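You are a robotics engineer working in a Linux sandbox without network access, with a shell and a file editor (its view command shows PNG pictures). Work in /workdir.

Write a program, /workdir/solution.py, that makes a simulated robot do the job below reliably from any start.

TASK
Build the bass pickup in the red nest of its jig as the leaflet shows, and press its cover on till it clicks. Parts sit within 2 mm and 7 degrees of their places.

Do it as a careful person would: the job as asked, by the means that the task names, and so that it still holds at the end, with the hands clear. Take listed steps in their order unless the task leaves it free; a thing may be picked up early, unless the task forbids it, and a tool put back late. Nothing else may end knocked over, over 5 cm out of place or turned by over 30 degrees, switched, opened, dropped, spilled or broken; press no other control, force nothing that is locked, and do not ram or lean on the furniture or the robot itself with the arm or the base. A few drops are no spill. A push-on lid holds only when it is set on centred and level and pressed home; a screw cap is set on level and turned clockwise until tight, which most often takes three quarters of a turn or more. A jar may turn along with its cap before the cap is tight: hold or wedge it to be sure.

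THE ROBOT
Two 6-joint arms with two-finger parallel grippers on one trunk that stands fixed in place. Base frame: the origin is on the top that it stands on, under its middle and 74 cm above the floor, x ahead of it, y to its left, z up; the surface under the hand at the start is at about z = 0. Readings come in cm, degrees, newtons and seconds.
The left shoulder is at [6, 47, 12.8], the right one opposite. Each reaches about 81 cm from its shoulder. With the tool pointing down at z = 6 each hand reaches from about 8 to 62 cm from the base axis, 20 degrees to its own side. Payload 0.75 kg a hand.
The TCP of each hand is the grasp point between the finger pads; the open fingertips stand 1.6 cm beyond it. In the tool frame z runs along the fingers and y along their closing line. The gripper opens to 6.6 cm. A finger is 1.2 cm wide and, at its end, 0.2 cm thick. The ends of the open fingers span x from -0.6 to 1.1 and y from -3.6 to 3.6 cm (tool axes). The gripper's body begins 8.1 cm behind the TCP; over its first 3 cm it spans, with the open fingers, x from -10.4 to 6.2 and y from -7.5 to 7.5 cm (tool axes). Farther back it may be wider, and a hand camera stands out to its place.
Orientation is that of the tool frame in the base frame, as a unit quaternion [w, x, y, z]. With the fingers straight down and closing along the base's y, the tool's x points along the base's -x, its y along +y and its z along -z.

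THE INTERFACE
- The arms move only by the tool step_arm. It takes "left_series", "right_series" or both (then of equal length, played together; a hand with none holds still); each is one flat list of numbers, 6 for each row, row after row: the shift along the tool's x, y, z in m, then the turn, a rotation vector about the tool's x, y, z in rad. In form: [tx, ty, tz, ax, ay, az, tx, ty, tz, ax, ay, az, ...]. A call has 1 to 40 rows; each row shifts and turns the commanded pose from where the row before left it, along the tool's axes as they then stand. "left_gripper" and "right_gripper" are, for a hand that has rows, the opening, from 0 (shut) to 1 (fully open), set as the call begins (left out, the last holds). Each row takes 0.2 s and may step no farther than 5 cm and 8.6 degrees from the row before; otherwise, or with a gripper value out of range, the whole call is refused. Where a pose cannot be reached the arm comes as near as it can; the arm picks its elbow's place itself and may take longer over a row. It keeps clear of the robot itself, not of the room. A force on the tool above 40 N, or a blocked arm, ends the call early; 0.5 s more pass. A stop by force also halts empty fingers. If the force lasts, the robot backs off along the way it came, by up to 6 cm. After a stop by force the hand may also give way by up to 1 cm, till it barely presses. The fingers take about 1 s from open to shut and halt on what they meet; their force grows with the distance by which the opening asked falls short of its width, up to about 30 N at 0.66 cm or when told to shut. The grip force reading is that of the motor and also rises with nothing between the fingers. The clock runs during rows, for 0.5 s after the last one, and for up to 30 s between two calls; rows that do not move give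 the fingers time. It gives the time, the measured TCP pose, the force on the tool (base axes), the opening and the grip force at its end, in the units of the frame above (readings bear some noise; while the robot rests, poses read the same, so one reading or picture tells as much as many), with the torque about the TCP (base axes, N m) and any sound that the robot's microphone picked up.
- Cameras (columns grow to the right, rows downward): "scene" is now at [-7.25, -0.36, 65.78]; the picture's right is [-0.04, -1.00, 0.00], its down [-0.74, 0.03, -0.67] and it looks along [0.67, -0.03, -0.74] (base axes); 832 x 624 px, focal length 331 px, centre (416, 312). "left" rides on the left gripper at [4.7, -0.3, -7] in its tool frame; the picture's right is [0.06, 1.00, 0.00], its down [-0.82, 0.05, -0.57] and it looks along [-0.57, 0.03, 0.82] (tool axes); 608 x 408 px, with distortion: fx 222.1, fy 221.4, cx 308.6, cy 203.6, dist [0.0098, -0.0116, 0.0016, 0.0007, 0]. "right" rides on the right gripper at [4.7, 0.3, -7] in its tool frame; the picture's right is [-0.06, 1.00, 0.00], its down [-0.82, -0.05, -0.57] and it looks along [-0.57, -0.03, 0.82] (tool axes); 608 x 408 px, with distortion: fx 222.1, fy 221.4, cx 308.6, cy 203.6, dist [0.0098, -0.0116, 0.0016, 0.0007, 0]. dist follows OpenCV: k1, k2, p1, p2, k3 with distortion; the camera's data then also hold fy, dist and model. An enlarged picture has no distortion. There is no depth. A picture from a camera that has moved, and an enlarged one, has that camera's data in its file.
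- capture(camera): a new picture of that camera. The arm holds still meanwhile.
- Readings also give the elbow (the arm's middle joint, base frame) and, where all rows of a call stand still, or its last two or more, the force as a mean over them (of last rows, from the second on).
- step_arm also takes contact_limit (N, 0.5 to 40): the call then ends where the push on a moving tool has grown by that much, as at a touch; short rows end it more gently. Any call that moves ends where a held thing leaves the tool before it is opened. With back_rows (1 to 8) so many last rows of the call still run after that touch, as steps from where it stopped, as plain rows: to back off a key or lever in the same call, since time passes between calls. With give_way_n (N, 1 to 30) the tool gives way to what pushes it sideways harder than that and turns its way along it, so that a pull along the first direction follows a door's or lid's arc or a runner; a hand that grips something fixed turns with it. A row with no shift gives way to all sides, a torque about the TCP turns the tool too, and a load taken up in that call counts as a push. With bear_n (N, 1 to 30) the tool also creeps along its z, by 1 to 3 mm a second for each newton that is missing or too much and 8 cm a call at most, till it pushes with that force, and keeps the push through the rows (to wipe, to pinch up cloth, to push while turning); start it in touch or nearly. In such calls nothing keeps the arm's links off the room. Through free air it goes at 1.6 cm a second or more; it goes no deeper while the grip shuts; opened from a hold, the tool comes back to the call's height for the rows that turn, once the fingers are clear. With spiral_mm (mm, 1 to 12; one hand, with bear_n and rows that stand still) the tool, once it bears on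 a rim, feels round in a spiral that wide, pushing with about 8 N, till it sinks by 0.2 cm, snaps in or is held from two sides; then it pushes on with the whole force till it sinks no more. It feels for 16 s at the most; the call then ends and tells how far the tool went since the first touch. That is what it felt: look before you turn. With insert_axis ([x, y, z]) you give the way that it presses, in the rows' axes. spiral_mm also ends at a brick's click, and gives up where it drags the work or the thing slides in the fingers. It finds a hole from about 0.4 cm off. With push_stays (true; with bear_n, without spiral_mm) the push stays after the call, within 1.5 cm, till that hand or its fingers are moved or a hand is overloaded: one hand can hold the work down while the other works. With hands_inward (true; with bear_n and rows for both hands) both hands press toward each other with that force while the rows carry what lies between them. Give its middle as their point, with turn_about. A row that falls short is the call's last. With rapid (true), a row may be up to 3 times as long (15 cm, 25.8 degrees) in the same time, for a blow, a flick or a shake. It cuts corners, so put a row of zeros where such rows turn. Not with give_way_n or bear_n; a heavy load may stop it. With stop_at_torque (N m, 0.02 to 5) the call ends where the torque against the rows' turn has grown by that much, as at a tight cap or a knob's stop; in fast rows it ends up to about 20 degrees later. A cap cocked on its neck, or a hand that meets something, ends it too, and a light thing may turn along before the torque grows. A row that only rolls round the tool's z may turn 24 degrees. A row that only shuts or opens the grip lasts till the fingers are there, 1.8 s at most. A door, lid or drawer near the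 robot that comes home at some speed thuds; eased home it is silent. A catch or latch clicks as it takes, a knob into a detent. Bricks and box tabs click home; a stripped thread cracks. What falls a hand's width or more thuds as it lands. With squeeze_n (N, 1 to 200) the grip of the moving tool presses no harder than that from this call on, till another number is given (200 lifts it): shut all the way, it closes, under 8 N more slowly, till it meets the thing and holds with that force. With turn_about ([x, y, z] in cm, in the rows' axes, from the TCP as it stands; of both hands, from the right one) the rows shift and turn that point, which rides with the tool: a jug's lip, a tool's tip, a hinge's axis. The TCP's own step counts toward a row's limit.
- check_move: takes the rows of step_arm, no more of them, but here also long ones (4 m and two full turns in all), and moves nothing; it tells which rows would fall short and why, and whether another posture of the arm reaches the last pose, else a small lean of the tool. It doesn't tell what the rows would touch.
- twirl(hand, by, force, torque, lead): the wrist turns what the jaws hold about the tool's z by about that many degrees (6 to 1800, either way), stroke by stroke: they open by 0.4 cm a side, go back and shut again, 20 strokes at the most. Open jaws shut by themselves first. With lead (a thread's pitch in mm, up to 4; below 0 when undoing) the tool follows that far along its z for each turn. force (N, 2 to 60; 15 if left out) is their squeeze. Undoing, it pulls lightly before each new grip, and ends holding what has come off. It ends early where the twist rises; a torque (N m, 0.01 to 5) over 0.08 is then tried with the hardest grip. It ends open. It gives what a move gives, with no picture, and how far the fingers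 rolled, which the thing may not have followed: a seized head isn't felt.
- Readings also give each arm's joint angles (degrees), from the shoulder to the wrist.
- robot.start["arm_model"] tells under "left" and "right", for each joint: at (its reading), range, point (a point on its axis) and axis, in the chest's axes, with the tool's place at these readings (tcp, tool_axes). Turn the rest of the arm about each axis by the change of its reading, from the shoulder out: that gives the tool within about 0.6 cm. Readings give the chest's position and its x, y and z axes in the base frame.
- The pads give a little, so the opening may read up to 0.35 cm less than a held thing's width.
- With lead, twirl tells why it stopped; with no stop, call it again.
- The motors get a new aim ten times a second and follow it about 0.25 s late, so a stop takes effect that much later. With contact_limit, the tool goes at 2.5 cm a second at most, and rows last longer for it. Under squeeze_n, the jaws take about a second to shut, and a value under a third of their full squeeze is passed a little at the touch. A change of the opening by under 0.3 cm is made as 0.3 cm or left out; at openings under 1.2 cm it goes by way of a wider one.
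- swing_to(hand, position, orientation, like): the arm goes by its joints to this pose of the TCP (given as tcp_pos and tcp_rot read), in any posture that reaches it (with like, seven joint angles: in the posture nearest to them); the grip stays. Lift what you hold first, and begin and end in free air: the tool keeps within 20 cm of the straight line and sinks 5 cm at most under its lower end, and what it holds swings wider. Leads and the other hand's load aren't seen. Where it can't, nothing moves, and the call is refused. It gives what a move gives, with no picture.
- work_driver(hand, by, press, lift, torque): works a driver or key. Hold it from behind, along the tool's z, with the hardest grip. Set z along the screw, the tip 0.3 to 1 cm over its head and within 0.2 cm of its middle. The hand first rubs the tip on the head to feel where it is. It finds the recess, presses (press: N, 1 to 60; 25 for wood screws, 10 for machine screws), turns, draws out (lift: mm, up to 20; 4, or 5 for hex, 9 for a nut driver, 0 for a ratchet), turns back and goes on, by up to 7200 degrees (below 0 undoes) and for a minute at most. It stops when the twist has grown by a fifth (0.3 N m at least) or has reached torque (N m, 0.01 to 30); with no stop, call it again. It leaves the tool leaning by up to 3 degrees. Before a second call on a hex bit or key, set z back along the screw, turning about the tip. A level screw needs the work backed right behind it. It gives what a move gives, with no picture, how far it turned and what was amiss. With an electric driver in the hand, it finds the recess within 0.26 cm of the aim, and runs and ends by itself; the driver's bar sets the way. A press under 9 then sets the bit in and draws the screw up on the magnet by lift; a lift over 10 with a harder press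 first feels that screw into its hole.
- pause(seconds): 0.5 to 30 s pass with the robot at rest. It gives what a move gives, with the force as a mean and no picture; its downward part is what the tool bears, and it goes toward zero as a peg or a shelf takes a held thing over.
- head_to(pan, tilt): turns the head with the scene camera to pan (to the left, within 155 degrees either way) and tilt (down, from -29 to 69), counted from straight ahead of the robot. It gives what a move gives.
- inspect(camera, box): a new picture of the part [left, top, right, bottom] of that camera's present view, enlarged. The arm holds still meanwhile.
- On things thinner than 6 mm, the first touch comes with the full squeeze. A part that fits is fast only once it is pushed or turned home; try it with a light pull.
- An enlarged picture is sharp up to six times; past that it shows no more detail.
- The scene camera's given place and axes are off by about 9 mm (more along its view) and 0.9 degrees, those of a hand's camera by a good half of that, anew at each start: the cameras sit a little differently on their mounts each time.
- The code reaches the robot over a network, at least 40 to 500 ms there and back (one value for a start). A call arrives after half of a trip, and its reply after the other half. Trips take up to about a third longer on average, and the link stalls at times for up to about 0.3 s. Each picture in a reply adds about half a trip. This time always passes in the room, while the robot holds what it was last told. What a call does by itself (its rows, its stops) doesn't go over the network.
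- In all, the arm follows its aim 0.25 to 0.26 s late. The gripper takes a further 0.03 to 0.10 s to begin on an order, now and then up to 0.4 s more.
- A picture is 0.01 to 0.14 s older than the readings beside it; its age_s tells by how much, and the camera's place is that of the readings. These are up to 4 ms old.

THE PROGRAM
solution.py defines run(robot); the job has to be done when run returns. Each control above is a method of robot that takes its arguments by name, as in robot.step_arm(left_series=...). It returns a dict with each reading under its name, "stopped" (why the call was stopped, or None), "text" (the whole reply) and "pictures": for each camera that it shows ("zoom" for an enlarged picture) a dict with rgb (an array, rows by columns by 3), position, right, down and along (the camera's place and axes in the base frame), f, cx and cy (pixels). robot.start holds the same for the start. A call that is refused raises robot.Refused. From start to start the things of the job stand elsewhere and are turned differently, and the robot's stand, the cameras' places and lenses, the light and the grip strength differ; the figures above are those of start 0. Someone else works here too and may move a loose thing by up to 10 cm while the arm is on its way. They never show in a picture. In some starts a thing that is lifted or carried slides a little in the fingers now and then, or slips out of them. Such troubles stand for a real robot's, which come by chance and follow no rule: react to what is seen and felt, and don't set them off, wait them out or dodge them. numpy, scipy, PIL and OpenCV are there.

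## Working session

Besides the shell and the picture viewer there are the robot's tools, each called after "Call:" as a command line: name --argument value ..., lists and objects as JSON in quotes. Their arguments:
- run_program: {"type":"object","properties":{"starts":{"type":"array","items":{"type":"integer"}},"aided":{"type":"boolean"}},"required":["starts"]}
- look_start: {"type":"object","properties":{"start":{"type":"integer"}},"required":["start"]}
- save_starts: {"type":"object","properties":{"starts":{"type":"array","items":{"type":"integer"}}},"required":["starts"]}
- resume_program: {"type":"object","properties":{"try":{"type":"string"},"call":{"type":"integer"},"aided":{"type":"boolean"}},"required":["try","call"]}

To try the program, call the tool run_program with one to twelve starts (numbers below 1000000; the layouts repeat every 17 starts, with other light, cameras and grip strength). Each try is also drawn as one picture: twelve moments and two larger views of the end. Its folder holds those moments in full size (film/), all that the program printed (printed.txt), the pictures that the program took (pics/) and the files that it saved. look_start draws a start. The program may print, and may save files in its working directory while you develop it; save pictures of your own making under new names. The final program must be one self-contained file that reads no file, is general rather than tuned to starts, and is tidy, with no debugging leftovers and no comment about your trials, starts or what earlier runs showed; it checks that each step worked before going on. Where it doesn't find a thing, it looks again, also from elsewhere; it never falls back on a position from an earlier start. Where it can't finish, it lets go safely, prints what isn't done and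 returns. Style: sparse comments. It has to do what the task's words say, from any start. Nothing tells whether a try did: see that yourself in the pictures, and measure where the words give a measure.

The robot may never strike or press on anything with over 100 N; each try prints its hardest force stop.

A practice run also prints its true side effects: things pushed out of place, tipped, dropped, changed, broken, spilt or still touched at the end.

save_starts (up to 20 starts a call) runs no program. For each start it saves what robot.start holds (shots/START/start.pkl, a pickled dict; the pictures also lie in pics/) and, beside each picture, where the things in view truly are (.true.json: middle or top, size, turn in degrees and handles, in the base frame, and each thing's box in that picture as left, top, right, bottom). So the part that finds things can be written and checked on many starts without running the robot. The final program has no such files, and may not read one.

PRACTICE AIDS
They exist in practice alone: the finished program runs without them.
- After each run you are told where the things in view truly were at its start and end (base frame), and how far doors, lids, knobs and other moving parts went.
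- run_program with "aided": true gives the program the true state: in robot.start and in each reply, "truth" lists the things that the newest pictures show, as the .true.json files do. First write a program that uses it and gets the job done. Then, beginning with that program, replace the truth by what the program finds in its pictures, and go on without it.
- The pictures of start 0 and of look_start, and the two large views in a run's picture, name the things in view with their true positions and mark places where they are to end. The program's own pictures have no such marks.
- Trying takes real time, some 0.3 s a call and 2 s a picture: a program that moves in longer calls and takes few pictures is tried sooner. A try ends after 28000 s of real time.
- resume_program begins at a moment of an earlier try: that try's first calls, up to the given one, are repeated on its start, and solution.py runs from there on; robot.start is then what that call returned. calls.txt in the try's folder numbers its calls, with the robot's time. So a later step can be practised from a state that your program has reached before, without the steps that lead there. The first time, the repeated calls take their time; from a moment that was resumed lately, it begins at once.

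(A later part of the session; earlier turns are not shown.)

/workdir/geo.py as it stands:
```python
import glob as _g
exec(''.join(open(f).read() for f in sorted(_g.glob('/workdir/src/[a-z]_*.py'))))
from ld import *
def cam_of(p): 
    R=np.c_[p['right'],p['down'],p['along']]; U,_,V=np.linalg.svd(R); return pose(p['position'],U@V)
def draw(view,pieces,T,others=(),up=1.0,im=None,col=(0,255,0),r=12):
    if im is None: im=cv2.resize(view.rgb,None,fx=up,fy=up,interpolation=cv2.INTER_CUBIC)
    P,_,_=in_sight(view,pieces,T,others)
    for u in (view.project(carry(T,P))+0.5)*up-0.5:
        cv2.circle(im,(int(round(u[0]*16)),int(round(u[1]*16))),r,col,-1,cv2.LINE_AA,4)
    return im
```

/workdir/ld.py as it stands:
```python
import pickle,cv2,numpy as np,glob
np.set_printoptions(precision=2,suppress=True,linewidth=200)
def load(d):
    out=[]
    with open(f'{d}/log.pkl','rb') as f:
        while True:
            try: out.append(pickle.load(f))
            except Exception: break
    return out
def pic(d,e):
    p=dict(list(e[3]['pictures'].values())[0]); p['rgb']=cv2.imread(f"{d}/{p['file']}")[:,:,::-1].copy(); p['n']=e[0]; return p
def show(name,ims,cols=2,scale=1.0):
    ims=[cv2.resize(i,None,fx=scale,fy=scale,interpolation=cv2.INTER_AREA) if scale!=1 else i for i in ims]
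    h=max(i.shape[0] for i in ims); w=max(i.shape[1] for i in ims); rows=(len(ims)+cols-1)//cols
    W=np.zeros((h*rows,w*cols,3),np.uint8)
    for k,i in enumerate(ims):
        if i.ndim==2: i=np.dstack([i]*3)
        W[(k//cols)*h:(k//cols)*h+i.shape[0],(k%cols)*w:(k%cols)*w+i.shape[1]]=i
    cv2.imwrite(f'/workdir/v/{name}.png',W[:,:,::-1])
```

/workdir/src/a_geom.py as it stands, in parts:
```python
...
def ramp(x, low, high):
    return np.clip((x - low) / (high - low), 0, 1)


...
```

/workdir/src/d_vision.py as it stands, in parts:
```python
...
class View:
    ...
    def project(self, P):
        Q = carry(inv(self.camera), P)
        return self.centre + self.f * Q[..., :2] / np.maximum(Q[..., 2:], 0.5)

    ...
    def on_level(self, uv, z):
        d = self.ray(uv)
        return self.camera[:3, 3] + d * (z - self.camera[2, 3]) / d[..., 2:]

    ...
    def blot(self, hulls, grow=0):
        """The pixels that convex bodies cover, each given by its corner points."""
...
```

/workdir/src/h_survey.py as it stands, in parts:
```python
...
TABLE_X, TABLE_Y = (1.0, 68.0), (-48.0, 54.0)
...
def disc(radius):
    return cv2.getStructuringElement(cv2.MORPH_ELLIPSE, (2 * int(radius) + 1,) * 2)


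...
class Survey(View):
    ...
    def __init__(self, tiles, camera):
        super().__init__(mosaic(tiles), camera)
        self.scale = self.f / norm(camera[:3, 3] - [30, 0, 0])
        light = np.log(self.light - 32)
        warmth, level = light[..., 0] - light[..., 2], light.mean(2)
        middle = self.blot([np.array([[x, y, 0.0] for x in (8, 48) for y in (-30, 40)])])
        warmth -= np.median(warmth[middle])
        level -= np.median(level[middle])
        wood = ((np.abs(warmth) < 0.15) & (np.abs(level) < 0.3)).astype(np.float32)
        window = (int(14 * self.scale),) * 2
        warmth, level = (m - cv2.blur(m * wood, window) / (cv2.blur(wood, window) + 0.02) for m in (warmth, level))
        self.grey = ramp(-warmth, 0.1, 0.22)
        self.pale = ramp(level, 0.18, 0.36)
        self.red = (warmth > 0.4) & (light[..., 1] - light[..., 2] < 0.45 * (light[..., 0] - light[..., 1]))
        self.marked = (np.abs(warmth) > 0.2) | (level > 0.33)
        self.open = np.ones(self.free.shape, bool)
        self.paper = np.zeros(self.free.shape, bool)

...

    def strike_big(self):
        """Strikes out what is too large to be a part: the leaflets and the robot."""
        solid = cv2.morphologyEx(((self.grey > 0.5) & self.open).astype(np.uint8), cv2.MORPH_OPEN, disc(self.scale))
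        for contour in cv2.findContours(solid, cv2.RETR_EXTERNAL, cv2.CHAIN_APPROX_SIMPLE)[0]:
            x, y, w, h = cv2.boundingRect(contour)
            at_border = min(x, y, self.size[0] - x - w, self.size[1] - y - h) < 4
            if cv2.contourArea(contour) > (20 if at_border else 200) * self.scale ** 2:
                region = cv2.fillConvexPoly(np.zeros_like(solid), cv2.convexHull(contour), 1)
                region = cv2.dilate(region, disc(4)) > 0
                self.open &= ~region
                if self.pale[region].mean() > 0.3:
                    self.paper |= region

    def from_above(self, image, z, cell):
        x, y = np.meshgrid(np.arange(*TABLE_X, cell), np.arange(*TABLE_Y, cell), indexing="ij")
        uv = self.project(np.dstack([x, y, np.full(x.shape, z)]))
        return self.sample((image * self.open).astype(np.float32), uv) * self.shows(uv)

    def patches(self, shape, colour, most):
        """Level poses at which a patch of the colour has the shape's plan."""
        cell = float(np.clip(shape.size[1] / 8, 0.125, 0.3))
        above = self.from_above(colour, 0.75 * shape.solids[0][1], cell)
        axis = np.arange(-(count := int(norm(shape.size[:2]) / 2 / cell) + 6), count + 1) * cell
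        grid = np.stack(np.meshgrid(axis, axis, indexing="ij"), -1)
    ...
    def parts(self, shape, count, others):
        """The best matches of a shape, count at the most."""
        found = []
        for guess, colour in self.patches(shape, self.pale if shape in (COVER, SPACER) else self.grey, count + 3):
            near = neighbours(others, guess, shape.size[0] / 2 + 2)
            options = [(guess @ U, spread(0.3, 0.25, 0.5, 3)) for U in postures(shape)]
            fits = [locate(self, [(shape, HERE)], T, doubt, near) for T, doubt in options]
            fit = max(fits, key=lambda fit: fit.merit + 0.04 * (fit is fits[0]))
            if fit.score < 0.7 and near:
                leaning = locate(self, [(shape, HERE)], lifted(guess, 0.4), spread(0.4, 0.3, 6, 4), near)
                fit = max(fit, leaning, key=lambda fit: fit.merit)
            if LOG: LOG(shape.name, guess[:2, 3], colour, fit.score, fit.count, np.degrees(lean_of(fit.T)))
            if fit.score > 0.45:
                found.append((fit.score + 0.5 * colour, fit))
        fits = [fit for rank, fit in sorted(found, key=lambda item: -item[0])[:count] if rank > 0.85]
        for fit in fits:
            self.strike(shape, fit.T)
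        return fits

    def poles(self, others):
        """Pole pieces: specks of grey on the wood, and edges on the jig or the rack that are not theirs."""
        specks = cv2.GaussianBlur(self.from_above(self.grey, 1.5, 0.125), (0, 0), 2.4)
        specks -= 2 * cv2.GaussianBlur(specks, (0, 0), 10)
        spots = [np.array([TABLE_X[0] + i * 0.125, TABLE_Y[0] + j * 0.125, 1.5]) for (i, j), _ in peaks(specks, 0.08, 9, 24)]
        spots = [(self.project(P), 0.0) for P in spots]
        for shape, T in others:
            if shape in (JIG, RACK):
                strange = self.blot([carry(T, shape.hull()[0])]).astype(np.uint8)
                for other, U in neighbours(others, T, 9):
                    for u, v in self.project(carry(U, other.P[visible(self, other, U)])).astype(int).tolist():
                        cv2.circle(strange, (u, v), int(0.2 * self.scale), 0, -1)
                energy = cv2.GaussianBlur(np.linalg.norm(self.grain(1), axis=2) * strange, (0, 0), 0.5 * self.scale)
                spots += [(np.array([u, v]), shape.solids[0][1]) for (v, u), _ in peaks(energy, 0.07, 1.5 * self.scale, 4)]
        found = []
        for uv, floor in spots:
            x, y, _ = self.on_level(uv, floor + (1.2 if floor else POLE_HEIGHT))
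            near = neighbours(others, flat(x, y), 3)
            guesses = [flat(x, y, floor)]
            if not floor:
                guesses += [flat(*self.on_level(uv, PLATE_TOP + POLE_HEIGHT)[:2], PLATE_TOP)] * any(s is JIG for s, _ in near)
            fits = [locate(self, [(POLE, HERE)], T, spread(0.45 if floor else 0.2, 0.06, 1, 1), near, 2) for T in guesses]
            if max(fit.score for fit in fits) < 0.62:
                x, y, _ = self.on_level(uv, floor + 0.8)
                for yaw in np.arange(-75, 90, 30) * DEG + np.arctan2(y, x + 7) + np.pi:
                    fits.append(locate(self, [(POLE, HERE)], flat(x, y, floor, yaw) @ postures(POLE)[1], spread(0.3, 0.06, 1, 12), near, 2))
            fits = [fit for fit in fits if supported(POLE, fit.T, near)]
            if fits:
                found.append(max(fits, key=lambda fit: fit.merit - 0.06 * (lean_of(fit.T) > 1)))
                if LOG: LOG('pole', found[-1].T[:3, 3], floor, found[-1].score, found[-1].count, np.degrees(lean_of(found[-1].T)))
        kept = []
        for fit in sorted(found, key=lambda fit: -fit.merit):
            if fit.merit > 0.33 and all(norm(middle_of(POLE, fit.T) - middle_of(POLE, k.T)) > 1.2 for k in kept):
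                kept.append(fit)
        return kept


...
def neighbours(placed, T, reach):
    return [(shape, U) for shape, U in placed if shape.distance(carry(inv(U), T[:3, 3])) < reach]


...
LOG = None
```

```bash
cd /workdir; python3 - <<'E'
s=open('src/h_survey.py').read()
s=s.replace("if fit.score < 0.7 and near:","if fit.score < 0.72 and colour > 0.6:")
s=s.replace('''            near = neighbours(others, guess, shape.size[0] / 2 + 2)
''','''            if sum(rank > 1.1 for rank, _ in found) >= count and colour < 0.6:
                break
            near = neighbours(others, guess, shape.size[0] / 2 + 2)
''')
s=s.replace("if fit.score > 0.45:","if fit.score > 0.4:").replace("if rank > 0.85]","if rank > 0.88]")
open('src/h_survey.py','w').write(s)
E
python3 sv.py | cut -c1-420
```

```text
004_start17 5+6s jig 0.89 n=27 rac 0.90 | bas 0.86 | cov 0.87 | coi 0.95 | coi 0.93 | res 0.64 | mag 0.95 | spa 0.84 | spa 0.56 T90 z0.4 BAD[ 23. -41.   0.] | pol 0.74 | pol 0.73 | pol 0.70 | pol 0.69 | pol 0.68 | pol 0.68 | pol 0.65 | pol 0.50 T90 z1.9 BAD[23. -0.  2.] | pol 0.50 T90 z0.5 BAD[ 32. -31.   0.] | pol 0.47 T90 z0.5 BAD[ 23. -32.   0.] | pol 0.47 T90 z0.4 BAD[ 35. -46.   0.] | pol 0.46 T90 z0.4 BAD[ 36. 
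004_start1 4+5s jig 0.89 n=20 rac 0.92 z0.4 | bas 0.76 T8 z0.4 | cov 0.87 | coi 0.90 | coi 0.83 | res 0.68 | mag 0.87 | spa 0.93 | spa 0.95 | pol 0.68 | pol 0.66 | pol 0.66 | pol 0.64 | pol 0.60 | pol 0.60 | pol 0.59 | pol 0.50 | pol 0.48 T90 z0.5 BAD[ 25. -46.   0.] | pol 0.47 T90 z0.5 BAD[36.  8.  0.] | pol 0.46 T90 z0.5 BAD[ 33. -46.   0.]
004_start2 4+4s jig 0.90 n=20 rac 0.94 z0.4 | bas 0.91 T10 z0.7 | cov 0.89 | coi 0.93 | coi 0.95 | res 0.66 | mag 0.92 | spa 0.87 | spa 0.88 | pol 0.78 z0.8 | pol 0.76 | pol 0.75 | pol 0.71 | pol 0.71 | pol 0.71 | pol 0.69 | pol 0.65 | pol 0.47 T90 z0.5 BAD[ 24. -41.   0.] | pol 0.46 T91 z0.5 BAD[ 32. -42.   0.] | pol 0.37 BAD[ 28. -41.   1.]
007_start4 5+6s jig 0.86 n=24 rac 0.88 | bas 0.85 | cov 0.92 z0.4 | coi 0.88 BAD[38. 46.  1.] | coi 0.88 | res 0.62 | mag 0.90 | spa 0.73 T90 BAD[ 42. -39.  -0.] | spa 0.60 T19 z0.4 BAD[ 36. -39.   1.] | pol 0.78 | pol 0.77 z0.8 | pol 0.73 | pol 0.70 | pol 0.67 BAD[30. 38.  1.] | pol 0.66 | pol 0.63 | pol 0.55 T90 z0.5 BAD[ 25. -29.   1.] | pol 0.53 T91 z0.5 BAD[ 38. -14.   0.] | pol 0.52 T90 z0.5 BAD[ 37. -18.   0.]
004_start5 4+6s jig 0.90 n=27 rac 0.95 z0.4 | bas 0.88 | cov 0.84 z0.3 | coi 0.92 | coi 0.92 | res 0.67 | mag 0.90 | spa 0.85 | spa 0.82 | pol 0.74 | pol 0.74 | pol 0.72 | pol 0.70 | pol 0.67 | pol 0.63 | pol 0.57 | pol 0.55 T90 z0.5 | pol 0.50 T90 z0.5 BAD[ 22. -47.   0.] | pol 0.48 T90 z0.5 BAD[ 22. -37.   0.] | pol 0.46 T90 z0.5 BAD[ 32. -38.   0.] | pol 0.47 T90 z0.5 BAD[ 33. -41.   0.] | pol 0.47 T90 z0.4 BAD[ 3
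007_start8 4+6s jig 0.70 n=23 rac 0.85 | bas 0.83 | cov 0.95 | coi 0.90 | coi 0.86 | res 0.62 T3 | mag 0.89 | spa 0.64 T18 z0.4 BAD[ 36. -39.   1.] | spa 0.53 T90 BAD[ 26. -39.   0.] | pol 0.77 BAD[ 58. -13.   1.] | pol 0.73 | pol 0.71 | pol 0.70 | pol 0.68 | pol 0.68 | pol 0.63 | pol 0.62 | pol 0.60 T90 z0.4 BAD[44. 33.  0.] | pol 0.53 T90 z0.5 BAD[ 35. -29.   1.] | pol 0.51 T90 z0.5 BAD[ 26. -29.   1.] | pol 0.47 T
007_start10 4+5s jig 0.89 n=21 rac 0.91 z0.4 | bas 0.85 | cov 0.88 | coi 0.93 | coi 0.89 | res 0.70 | mag 0.89 | spa 0.95 | spa 0.87 | pol 0.73 | pol 0.71 | pol 0.70 | pol 0.67 | pol 0.67 | pol 0.60 | pol 0.56 T90 z0.5 | pol 0.53 T90 z1.9 BAD[ 22. -14.   2.] | pol 0.47 | pol 0.48 T90 z0.5 BAD[ 32. -45.   0.] | pol 0.49 T90 z0.5 BAD[ 23. -45.   0.] | pol 0.46 T90 z0.4 BAD[ 24. -45.   0.]
004_start16 4+6s jig 0.84 n=27 rac 0.86 | bas 0.91 | cov 0.90 | coi 0.85 | coi 0.82 | res 0.60 | mag 0.91 | spa 0.86 | spa 0.83 | pol 0.75 z0.8 | pol 0.74 | pol 0.71 | pol 0.69 | pol 0.68 | pol 0.67 | pol 0.58 | pol 0.56 | pol 0.46 T90 z0.5 BAD[ 21. -26.   0.] | pol 0.49 T90 z0.5 BAD[ 22. -30.   1.] | pol 0.49 T90 z0.5 BAD[ 31. -30.   1.] | pol 0.42 T90 z0.5 BAD[ 30. -27.   0.] | pol 0.43 T90 z0.4 BAD[ 34. -45.   0.]
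```

```bash
cd /workdir; python3 - <<'E'
import cv2
from ld import *
ims=[cv2.imread(f'v/sv_{r}.png')[100:1000,150:2100,::-1] for r in ('007_start4','007_start8')]
show('a',ims,1,0.85)
E
python3 sv.py 3 5 | grep -E "spacer|^00" | cut -c1-100
```

```text
    spacer [ 25.38 -25.5 ] 0.98 0.54 187 90.09
    spacer [ 36.12 -39.5 ] 0.94 0.6 188 18.93
    spacer [ 24.88 -39.12] 0.94 0.54 187 90.11
    spacer [ 46.88 -39.25] 0.93 0.45 186 90.19
    spacer [ 42.62 -39.5 ] 0.9 0.73 186 90.04
007_start4 5+6s jig 0.86 n=24 rac 0.88 | bas 0.85 | cov 0.92 z0.4 | coi 0.88 BAD[38. 46.  1.] | coi 
    spacer [ 25.88 -25.38] 0.97 0.5 187 90.03
    spacer [ 47.5  -39.12] 0.94 0.46 186 90.17
    spacer [ 25.62 -39.  ] 0.93 0.53 187 90.04
    spacer [ 36.75 -39.25] 0.92 0.64 188 18.44
    spacer [ 29.62 -39.25] 0.9 0.46 187 89.97
007_start8 5+6s jig 0.70 n=23 rac 0.85 | bas 0.83 | cov 0.95 | coi 0.90 | coi 0.86 | res 0.62 T3 | m
```

View /workdir/v/a.png

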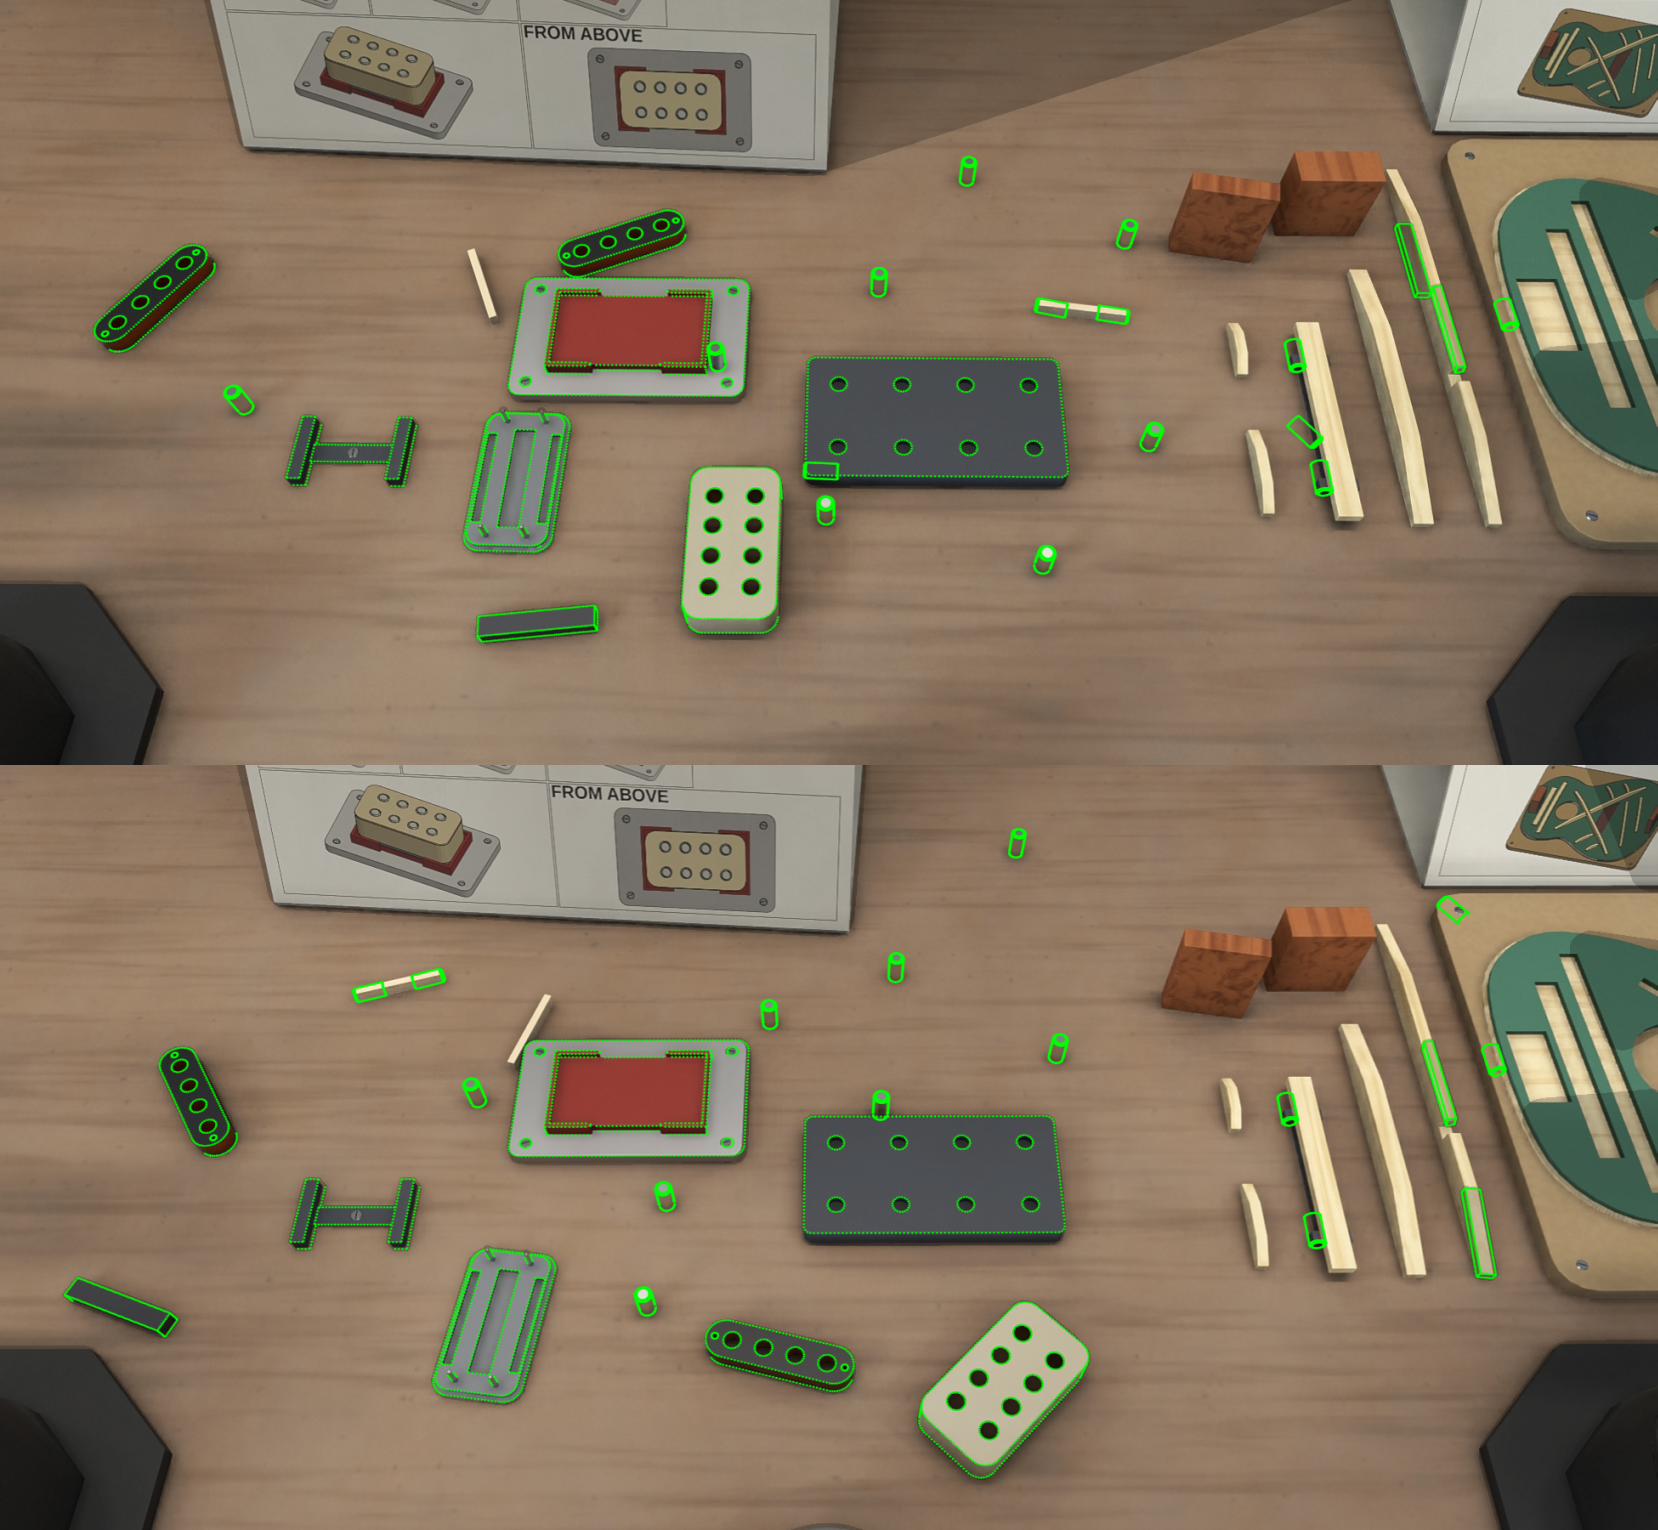

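```bash
cd /workdir; python3 - <<'E'
s=open('src/h_survey.py').read()
s=s[:s.index('    def strike_big')]+'''    def strike_big(self):
        """Strikes out what is too large to be a part: the leaflets and the robot."""
        table = self.blot([np.array([[x, y, 0.0] for x in TABLE_X for y in TABLE_Y])]) & self.free
        border = ~cv2.erode(table.astype(np.uint8), disc(3), borderValue=0).astype(bool)
        solid = cv2.morphologyEx(((self.grey > 0.5) & self.open & table).astype(np.uint8), cv2.MORPH_OPEN, disc(self.scale))
        for contour in cv2.findContours(solid, cv2.RETR_EXTERNAL, cv2.CHAIN_APPROX_SIMPLE)[0]:
            region = cv2.fillConvexPoly(np.zeros_like(solid), cv2.convexHull(contour), 1)
            if region.sum() > (8 if border[region > 0].any() else 200) * self.scale ** 2:
                region = cv2.dilate(region, disc(4)) > 0
                self.open &= ~region
                if np.median(self.level[region]) > 0:
                    self.paper |= region

    def strike_long(self):
        """Strikes out pale wood that is too long to be a spacer."""
        pale = cv2.morphologyEx(((self.pale > 0.5) & self.open).astype(np.uint8), cv2.MORPH_OPEN, disc(2))
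        for contour in cv2.findContours(pale, cv2.RETR_EXTERNAL, cv2.CHAIN_APPROX_SIMPLE)[0]:
            sides = cv2.minAreaRect(self.on_level(contour[:, 0], 1.0)[:, :2].astype(np.float32))[1]
            if max(sides) > 13:
                region = cv2.drawContours(np.zeros_like(pale), [contour], 0, 1, -1)
                self.open &= cv2.dilate(region, disc(0.3 * self.scale)) == 0

'''+s[s.index('    def from_above'):]
s=s.replace("        self.grey = ramp","        self.level = level\n        self.grey = ramp")
s=s.replace('''        found = []
        for guess, colour in self.patches(shape, self.pale if shape in (COVER, SPACER) else self.grey, count + 3):''','''        found = []
        if shape is SPACER:
            self.strike_long()
        for guess, colour in self.patches(shape, self.pale if shape in (COVER, SPACER) else self.grey, 4 * count):''')
s=s.replace("self.from_above(self.grey, 1.5, 0.125)","self.from_above(self.grey * ramp(self.level, -0.7, -0.4), 1.5, 0.125)")
s=s.replace("if LOG: LOG('pole', found[-1].T[:3, 3], floor,","if LOG: LOG('pole', found[-1].T[:3, 3], floor, sc,")
s=s.replace("[np.array([TABLE_X[0] + i * 0.125, TABLE_Y[0] + j * 0.125, 1.5]) for (i, j), _ in","[(np.array([TABLE_X[0] + i * 0.125, TABLE_Y[0] + j * 0.125, 1.5]), sc) for (i, j), sc in").replace("[(self.project(P), 0.0) for P in spots]","[(self.project(P), 0.0, sc) for P, sc in spots]").replace("shape.solids[0][1]) for (v, u), _ in","shape.solids[0][1], sc) for (v, u), sc in").replace("for uv, floor in spots","for uv, floor, sc in spots")
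open('src/h_survey.py','w').write(s)
E
python3 sv.py 0 3 4 6 | grep -E "spacer|pole \[|^00" | cut -c1-180 | awk '{$1=$1};1'
```

```text
spacer [ 23.62 -27.5 ] 0.96 0.54 187 90.05
spacer [67.88 23.88] 0.94 0.38 187 89.94
spacer [ 23.12 -41.12] 0.94 0.56 187 90.18
spacer [67.88 34.25] 0.94 0.37 187 5.16
spacer [ 15.62 -21.25] 0.92 0.84 184 0.39
spacer [45.25 18.12] 0.92 0.79 186 0.14
spacer [67.88 44.88] 0.92 0.45 187 15.48
spacer [ 27.25 -41.5 ] 0.9 0.5 186 0.06
pole [61.42 -5.28 0.01] 0.0 0.58 0.72 193 0.97
pole [43.99 11.92 0.01] 0.0 0.57 0.7 193 0.77
pole [ 37.74 -11.17 0.01] 0.0 0.57 0.74 193 0.76
pole [ 28.31 -16.54 0. ] 0.0 0.57 0.68 192 0.74
pole [ 20.12 -22.17 0. ] 0.0 0.56 0.73 191 0.21
pole [46.44 4.54 0.01] 0.0 0.56 0.69 193 0.72
pole [18.97 13.82 0. ] 0.0 0.56 0.68 191 0.66
pole [34.95 25.1 0. ] 0.0 0.55 0.65 192 0.72
pole [ 53.53 -46.78 0.49] 0.0 0.46 0.42 178 90.06
pole [ 19.97 -45.75 -0.01] 0.0 0.39 0.33 191 0.77
pole [ 33.3 -31.14 0.49] 0.0 0.36 0.52 185 89.86
pole [69.37 17.2 0.49] 0.0 0.35 0.42 191 89.7
pole [ 21.98 -30.37 0.01] 0.0 0.31 0.42 191 0.41
pole [ 48.58 -46.88 0.44] 0.0 0.27 0.45 154 90.32
pole [ 34.76 -45.73 -0.01] 0.0 0.26 0.36 192 0.08
pole [ 33.62 -45.72 -0. ] 0.0 0.23 0.35 192 0.23
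pole [ 61.03 -49.59 0.45] 0.0 0.21 0.44 191 90.18
pole [ 43.47 -49.91 0.48] 0.0 0.19 0.41 157 90.37
pole [ 37.43 -45.85 0.44] 0.0 0.17 0.46 182 89.97
pole [ 25.37 -47.03 -0.06] 0.0 0.15 0.34 192 0.28
pole [ 23.02 -26.92 -0.01] 0.0 0.13 0.27 191 0.16
pole [ 67.69 -45.65 0.47] 0.0 0.13 0.29 191 90.05
pole [ 32.63 -27.52 0.47] 0.0 0.13 0.51 186 90.55
pole [13.2 52.5 -0.01] 0.0 0.12 0.23 165 0.52
pole [30.07 14.08 1.25] 0.8 0.18 0.36 183 89.97
pole [31.55 6.97 1.27] 0.8 0.16 0.37 154 90.93
pole [33.62 5.22 1.27] 0.8 0.14 0.38 127 89.65
pole [29.97 14.04 1.31] 0.8 0.14 0.37 182 90.08
pole [23.84 -2.74 1.9 ] 1.4 0.27 0.3 183 89.49
pole [22.6 -1.26 1.88] 1.4 0.26 0.5 154 90.15
pole [23.76 -9.29 1.9 ] 1.4 0.24 0.33 180 89.68
pole [23.76 -4.66 1.89] 1.4 0.24 0.31 183 89.89
004_start17 5+6s jig 0.89 n=28 rac 0.90 | bas 0.86 | cov 0.87 | coi 0.95 | coi 0.93 | res 0.64 | mag 0.95 | spa 0.84 | spa 0.79 | pol 0.74 | pol 0.73 | pol 0.72 | pol 0.70 | pol 0.
spacer [ 25.38 -25.5 ] 0.98 0.54 187 90.09
spacer [ 24.88 -39.12] 0.94 0.54 187 90.11
spacer [ 37.62 -15.5 ] 0.88 0.82 183 0.26
spacer [ 29. -39.5] 0.88 0.48 187 90.02
spacer [39.5 24.75] 0.88 0.93 139 0.16
spacer [67.88 47.88] 0.85 0.34 187 4.73
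spacer [67.88 45.38] 0.76 0.44 187 15.54
spacer [ 33.5 -25.5] 0.67 0.37 187 90.04
pole [29.98 38.45 0.01] 0.0 0.59 0.67 192 0.24
pole [22.41 1.38 0. ] 0.0 0.59 0.48 191 0.4
pole [39.33 -1.99 0.01] 0.0 0.58 0.7 191 0.55
pole [ 43.48 -19.1 0.01] 0.0 0.58 0.78 192 0.7
pole [ 27.52 -18.8 0. ] 0.0 0.58 0.66 191 0.4
pole [ 19.25 -11.49 0. ] 0.0 0.58 0.63 190 0.14
pole [49.09 -8.43 0.02] 0.0 0.58 0.73 192 0.69
pole [ 33.82 -43.76 0.01] 0.0 0.43 0.31 193 0.27
pole [ 39.35 -46.34 0.51] 0.0 0.42 0.46 182 90.09
pole [69.15 42.07 0.49] 0.0 0.39 0.39 191 89.75
pole [ 21.69 -43.76 -0.01] 0.0 0.38 0.33 192 0.65
pole [70.89 30.48 0.53] 0.0 0.35 0.6 192 89.5
pole [ 36.98 -43.75 0.01] 0.0 0.35 0.34 193 0.59
pole [ 35.02 -29.11 0.5 ] 0.0 0.34 0.49 183 90.02
pole [69.65 18.02 0.53] 0.0 0.34 0.47 178 90.04
pole [ 35.06 -43.75 0.01] 0.0 0.33 0.31 192 0.61
pole [ 49.76 -43.85 0. ] 0.0 0.33 0.29 192 0.3
pole [ 26.06 -29.09 0.49] 0.0 0.32 0.55 183 89.95
pole [69.35 23.34 0.48] 0.0 0.25 0.5 128 90.29
pole [68.95 35.62 0.52] 0.0 0.23 0.41 182 89.93
pole [70.55 24.42 0.56] 0.0 0.16 0.55 192 89.95
pole [16.03 54.09 0.45] 0.0 0.16 0.34 155 90.46
pole [ 67.44 -44.5 0.48] 0.0 0.15 0.24 192 89.94
pole [68.02 28.39 0.48] 0.0 0.15 0.45 152 90.62
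pole [32.82 8.43 0.81] 0.8 0.43 0.77 192 0.09
pole [32.84 8.43 0.79] 0.8 0.21 0.77 192 0.0
pole [32.06 15.87 1.26] 0.8 0.18 0.31 184 90.13
pole [36.04 8.76 1.26] 0.8 0.15 0.37 154 90.93
pole [25.69 -0.11 1.9 ] 1.4 0.31 0.33 179 89.64
pole [25.66 -2.66 1.89] 1.4 0.29 0.33 181 90.05
pole [24.6 0.59 1.89] 1.4 0.28 0.4 128 89.88
pole [25.05 -7.66 1.89] 1.4 0.27 0.26 180 90.05
007_start4 5+6s jig 0.86 n=28 rac 0.88 | bas 0.85 | cov 0.92 z0.4 | coi 0.88 BAD[38. 46. 1.] | coi 0.88 | res 0.62 | mag 0.90 | spa 0.93 | spa 0.82 | pol 0.78 | pol 0.77 z0.8 | po
spacer [67.88 8.12] 0.98 0.6 188 24.47
spacer [67.88 -0.75] 0.94 0.45 190 5.16
spacer [ 28.12 -31.5 ] 0.93 0.85 186 0.27
spacer [67.88 -3.38] 0.92 0.48 182 89.97
spacer [67.88 21.38] 0.92 0.54 183 18.52
spacer [ 24.25 -37.5 ] 0.91 0.38 187 89.89
spacer [67.88 10.88] 0.91 0.4 189 13.06
spacer [ 16.75 -14.38] 0.9 0.82 188 0.19
pole [26.44 1.57 0. ] 0.0 0.57 0.74 191 0.51
pole [46.09 -6.98 0.01] 0.0 0.56 0.7 193 0.48
pole [43.47 7.38 0.01] 0.0 0.56 0.74 192 0.53
pole [42.3 13.46 0.01] 0.0 0.56 0.72 192 0.43
pole [22.33 -7.18 0. ] 0.0 0.55 0.67 191 0.14
pole [18.13 -7.86 0. ] 0.0 0.54 0.63 190 0.44
pole [14.63 0.81 0. ] 0.0 0.54 0.57 188 0.33
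pole [29.25 5.86 0.47] 0.0 0.53 0.55 181 90.04
pole [ 24.84 -41.28 0.49] 0.0 0.33 0.46 180 90.09
pole [ 33.96 -41.19 0.48] 0.0 0.32 0.51 183 89.81
pole [ 33.35 -37.77 0.45] 0.0 0.31 0.46 184 90.9
pole [ 24.08 -36.85 -0. ] 0.0 0.29 0.27 192 0.05
pole [ 33.32 -37.76 0.48] 0.0 0.28 0.46 184 90.54
pole [ 23.36 -37.59 0.45] 0.0 0.26 0.48 180 90.55
pole [ 23.34 -37.58 0.47] 0.0 0.23 0.48 180 90.4
pole [ 25.11 -37.89 0.46] 0.0 0.22 0.46 131 90.22
pole [ 33.92 -36.72 0. ] 0.0 0.21 0.36 192 0.65
pole [15.09 54.9 0.47] 0.0 0.19 0.24 142 89.88
pole [68.37 -9.95 0.47] 0.0 0.15 0.5 152 89.46
pole [67.22 25.37 0.46] 0.0 0.12 0.52 152 91.06
pole [30.89 -0.71 1.31] 0.8 0.14 0.34 182 89.85
pole [31.21 4.92 1.26] 0.8 0.14 0.36 184 90.25
pole [31.13 4. 1.31] 0.8 0.14 0.35 184 89.87
004_start5 4+5s jig 0.90 n=24 rac 0.95 z0.4 | bas 0.88 | cov 0.84 z0.3 | coi 0.92 | coi 0.92 | res 0.67 | mag 0.90 | spa 0.85 | spa 0.82 | pol 0.74 | pol 0.74 | pol 0.72 | pol 0.70
spacer [ 24.25 -41.38] 0.92 0.48 188 18.98
spacer [67.88 11.25] 0.91 0.45 190 14.87
spacer [ 8.75 -10.62] 0.9 0.95 144 0.13
spacer [67.88 -1.25] 0.88 0.35 183 10.47
spacer [ 40.38 -13.25] 0.85 0.87 185 0.07
spacer [67.88 1.25] 0.81 0.27 184 1.61
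spacer [67.88 3.75] 0.67 0.45 184 3.21
spacer [67.88 -3.75] 0.66 0.59 183 13.9
pole [42.21 0.12 0.01] 0.0 0.57 0.67 194 0.65
pole [ 28.78 -31.39 0. ] 0.0 0.57 0.6 192 0.59
pole [46.83 -5.49 0.01] 0.0 0.57 0.71 193 0.66
pole [18.81 6.91 0. ] 0.0 0.56 0.67 188 0.57
pole [12.77 5.62 -0. ] 0.0 0.56 0.47 189 0.78
pole [47.67 9.38 0.01] 0.0 0.56 0.7 193 0.57
pole [36.71 8.65 0.01] 0.0 0.56 0.73 192 0.82
pole [ 42.95 -12.58 0.47] 0.0 0.52 0.56 116 90.41
pole [ 21.8 -45.6 0.46] 0.0 0.37 0.49 131 90.27
pole [ 33.95 -44.78 0.48] 0.0 0.35 0.47 180 89.71
pole [ 67.29 -17.26 0.42] 0.0 0.28 0.63 191 89.96
pole [70.1 -7.13 0.49] 0.0 0.22 0.42 193 89.97
pole [67.8 15.17 0.48] 0.0 0.13 0.53 152 90.26
pole [ 43.02 -11.67 0.5 ] 0.0 0.13 0.52 100 90.07
pole [15.44 52.55 -0. ] 0.0 0.09 0.14 165 0.08
pole [31.07 1.07 1.26] 0.8 0.15 0.31 182 90.23
pole [31.01 -4.72 1.26] 0.8 0.15 0.32 182 90.04
pole [31.2 -3.41 1.31] 0.8 0.14 0.33 184 90.12
pole [30.05 -6.15 1.29] 0.8 0.14 0.34 125 89.97
pole [ 23.3 -14.2 1.87] 1.4 0.33 0.53 181 90.5
pole [ 23.04 -14.86 1.85] 1.4 0.29 0.53 181 90.89
007_start10 4+4s jig 0.89 n=23 rac 0.91 z0.4 | bas 0.85 | cov 0.88 | coi 0.93 | coi 0.89 | res 0.70 | mag 0.89 | spa 0.95 | spa 0.87 | pol 0.73 | pol 0.71 | pol 0.70 | pol 0.67 | p
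```

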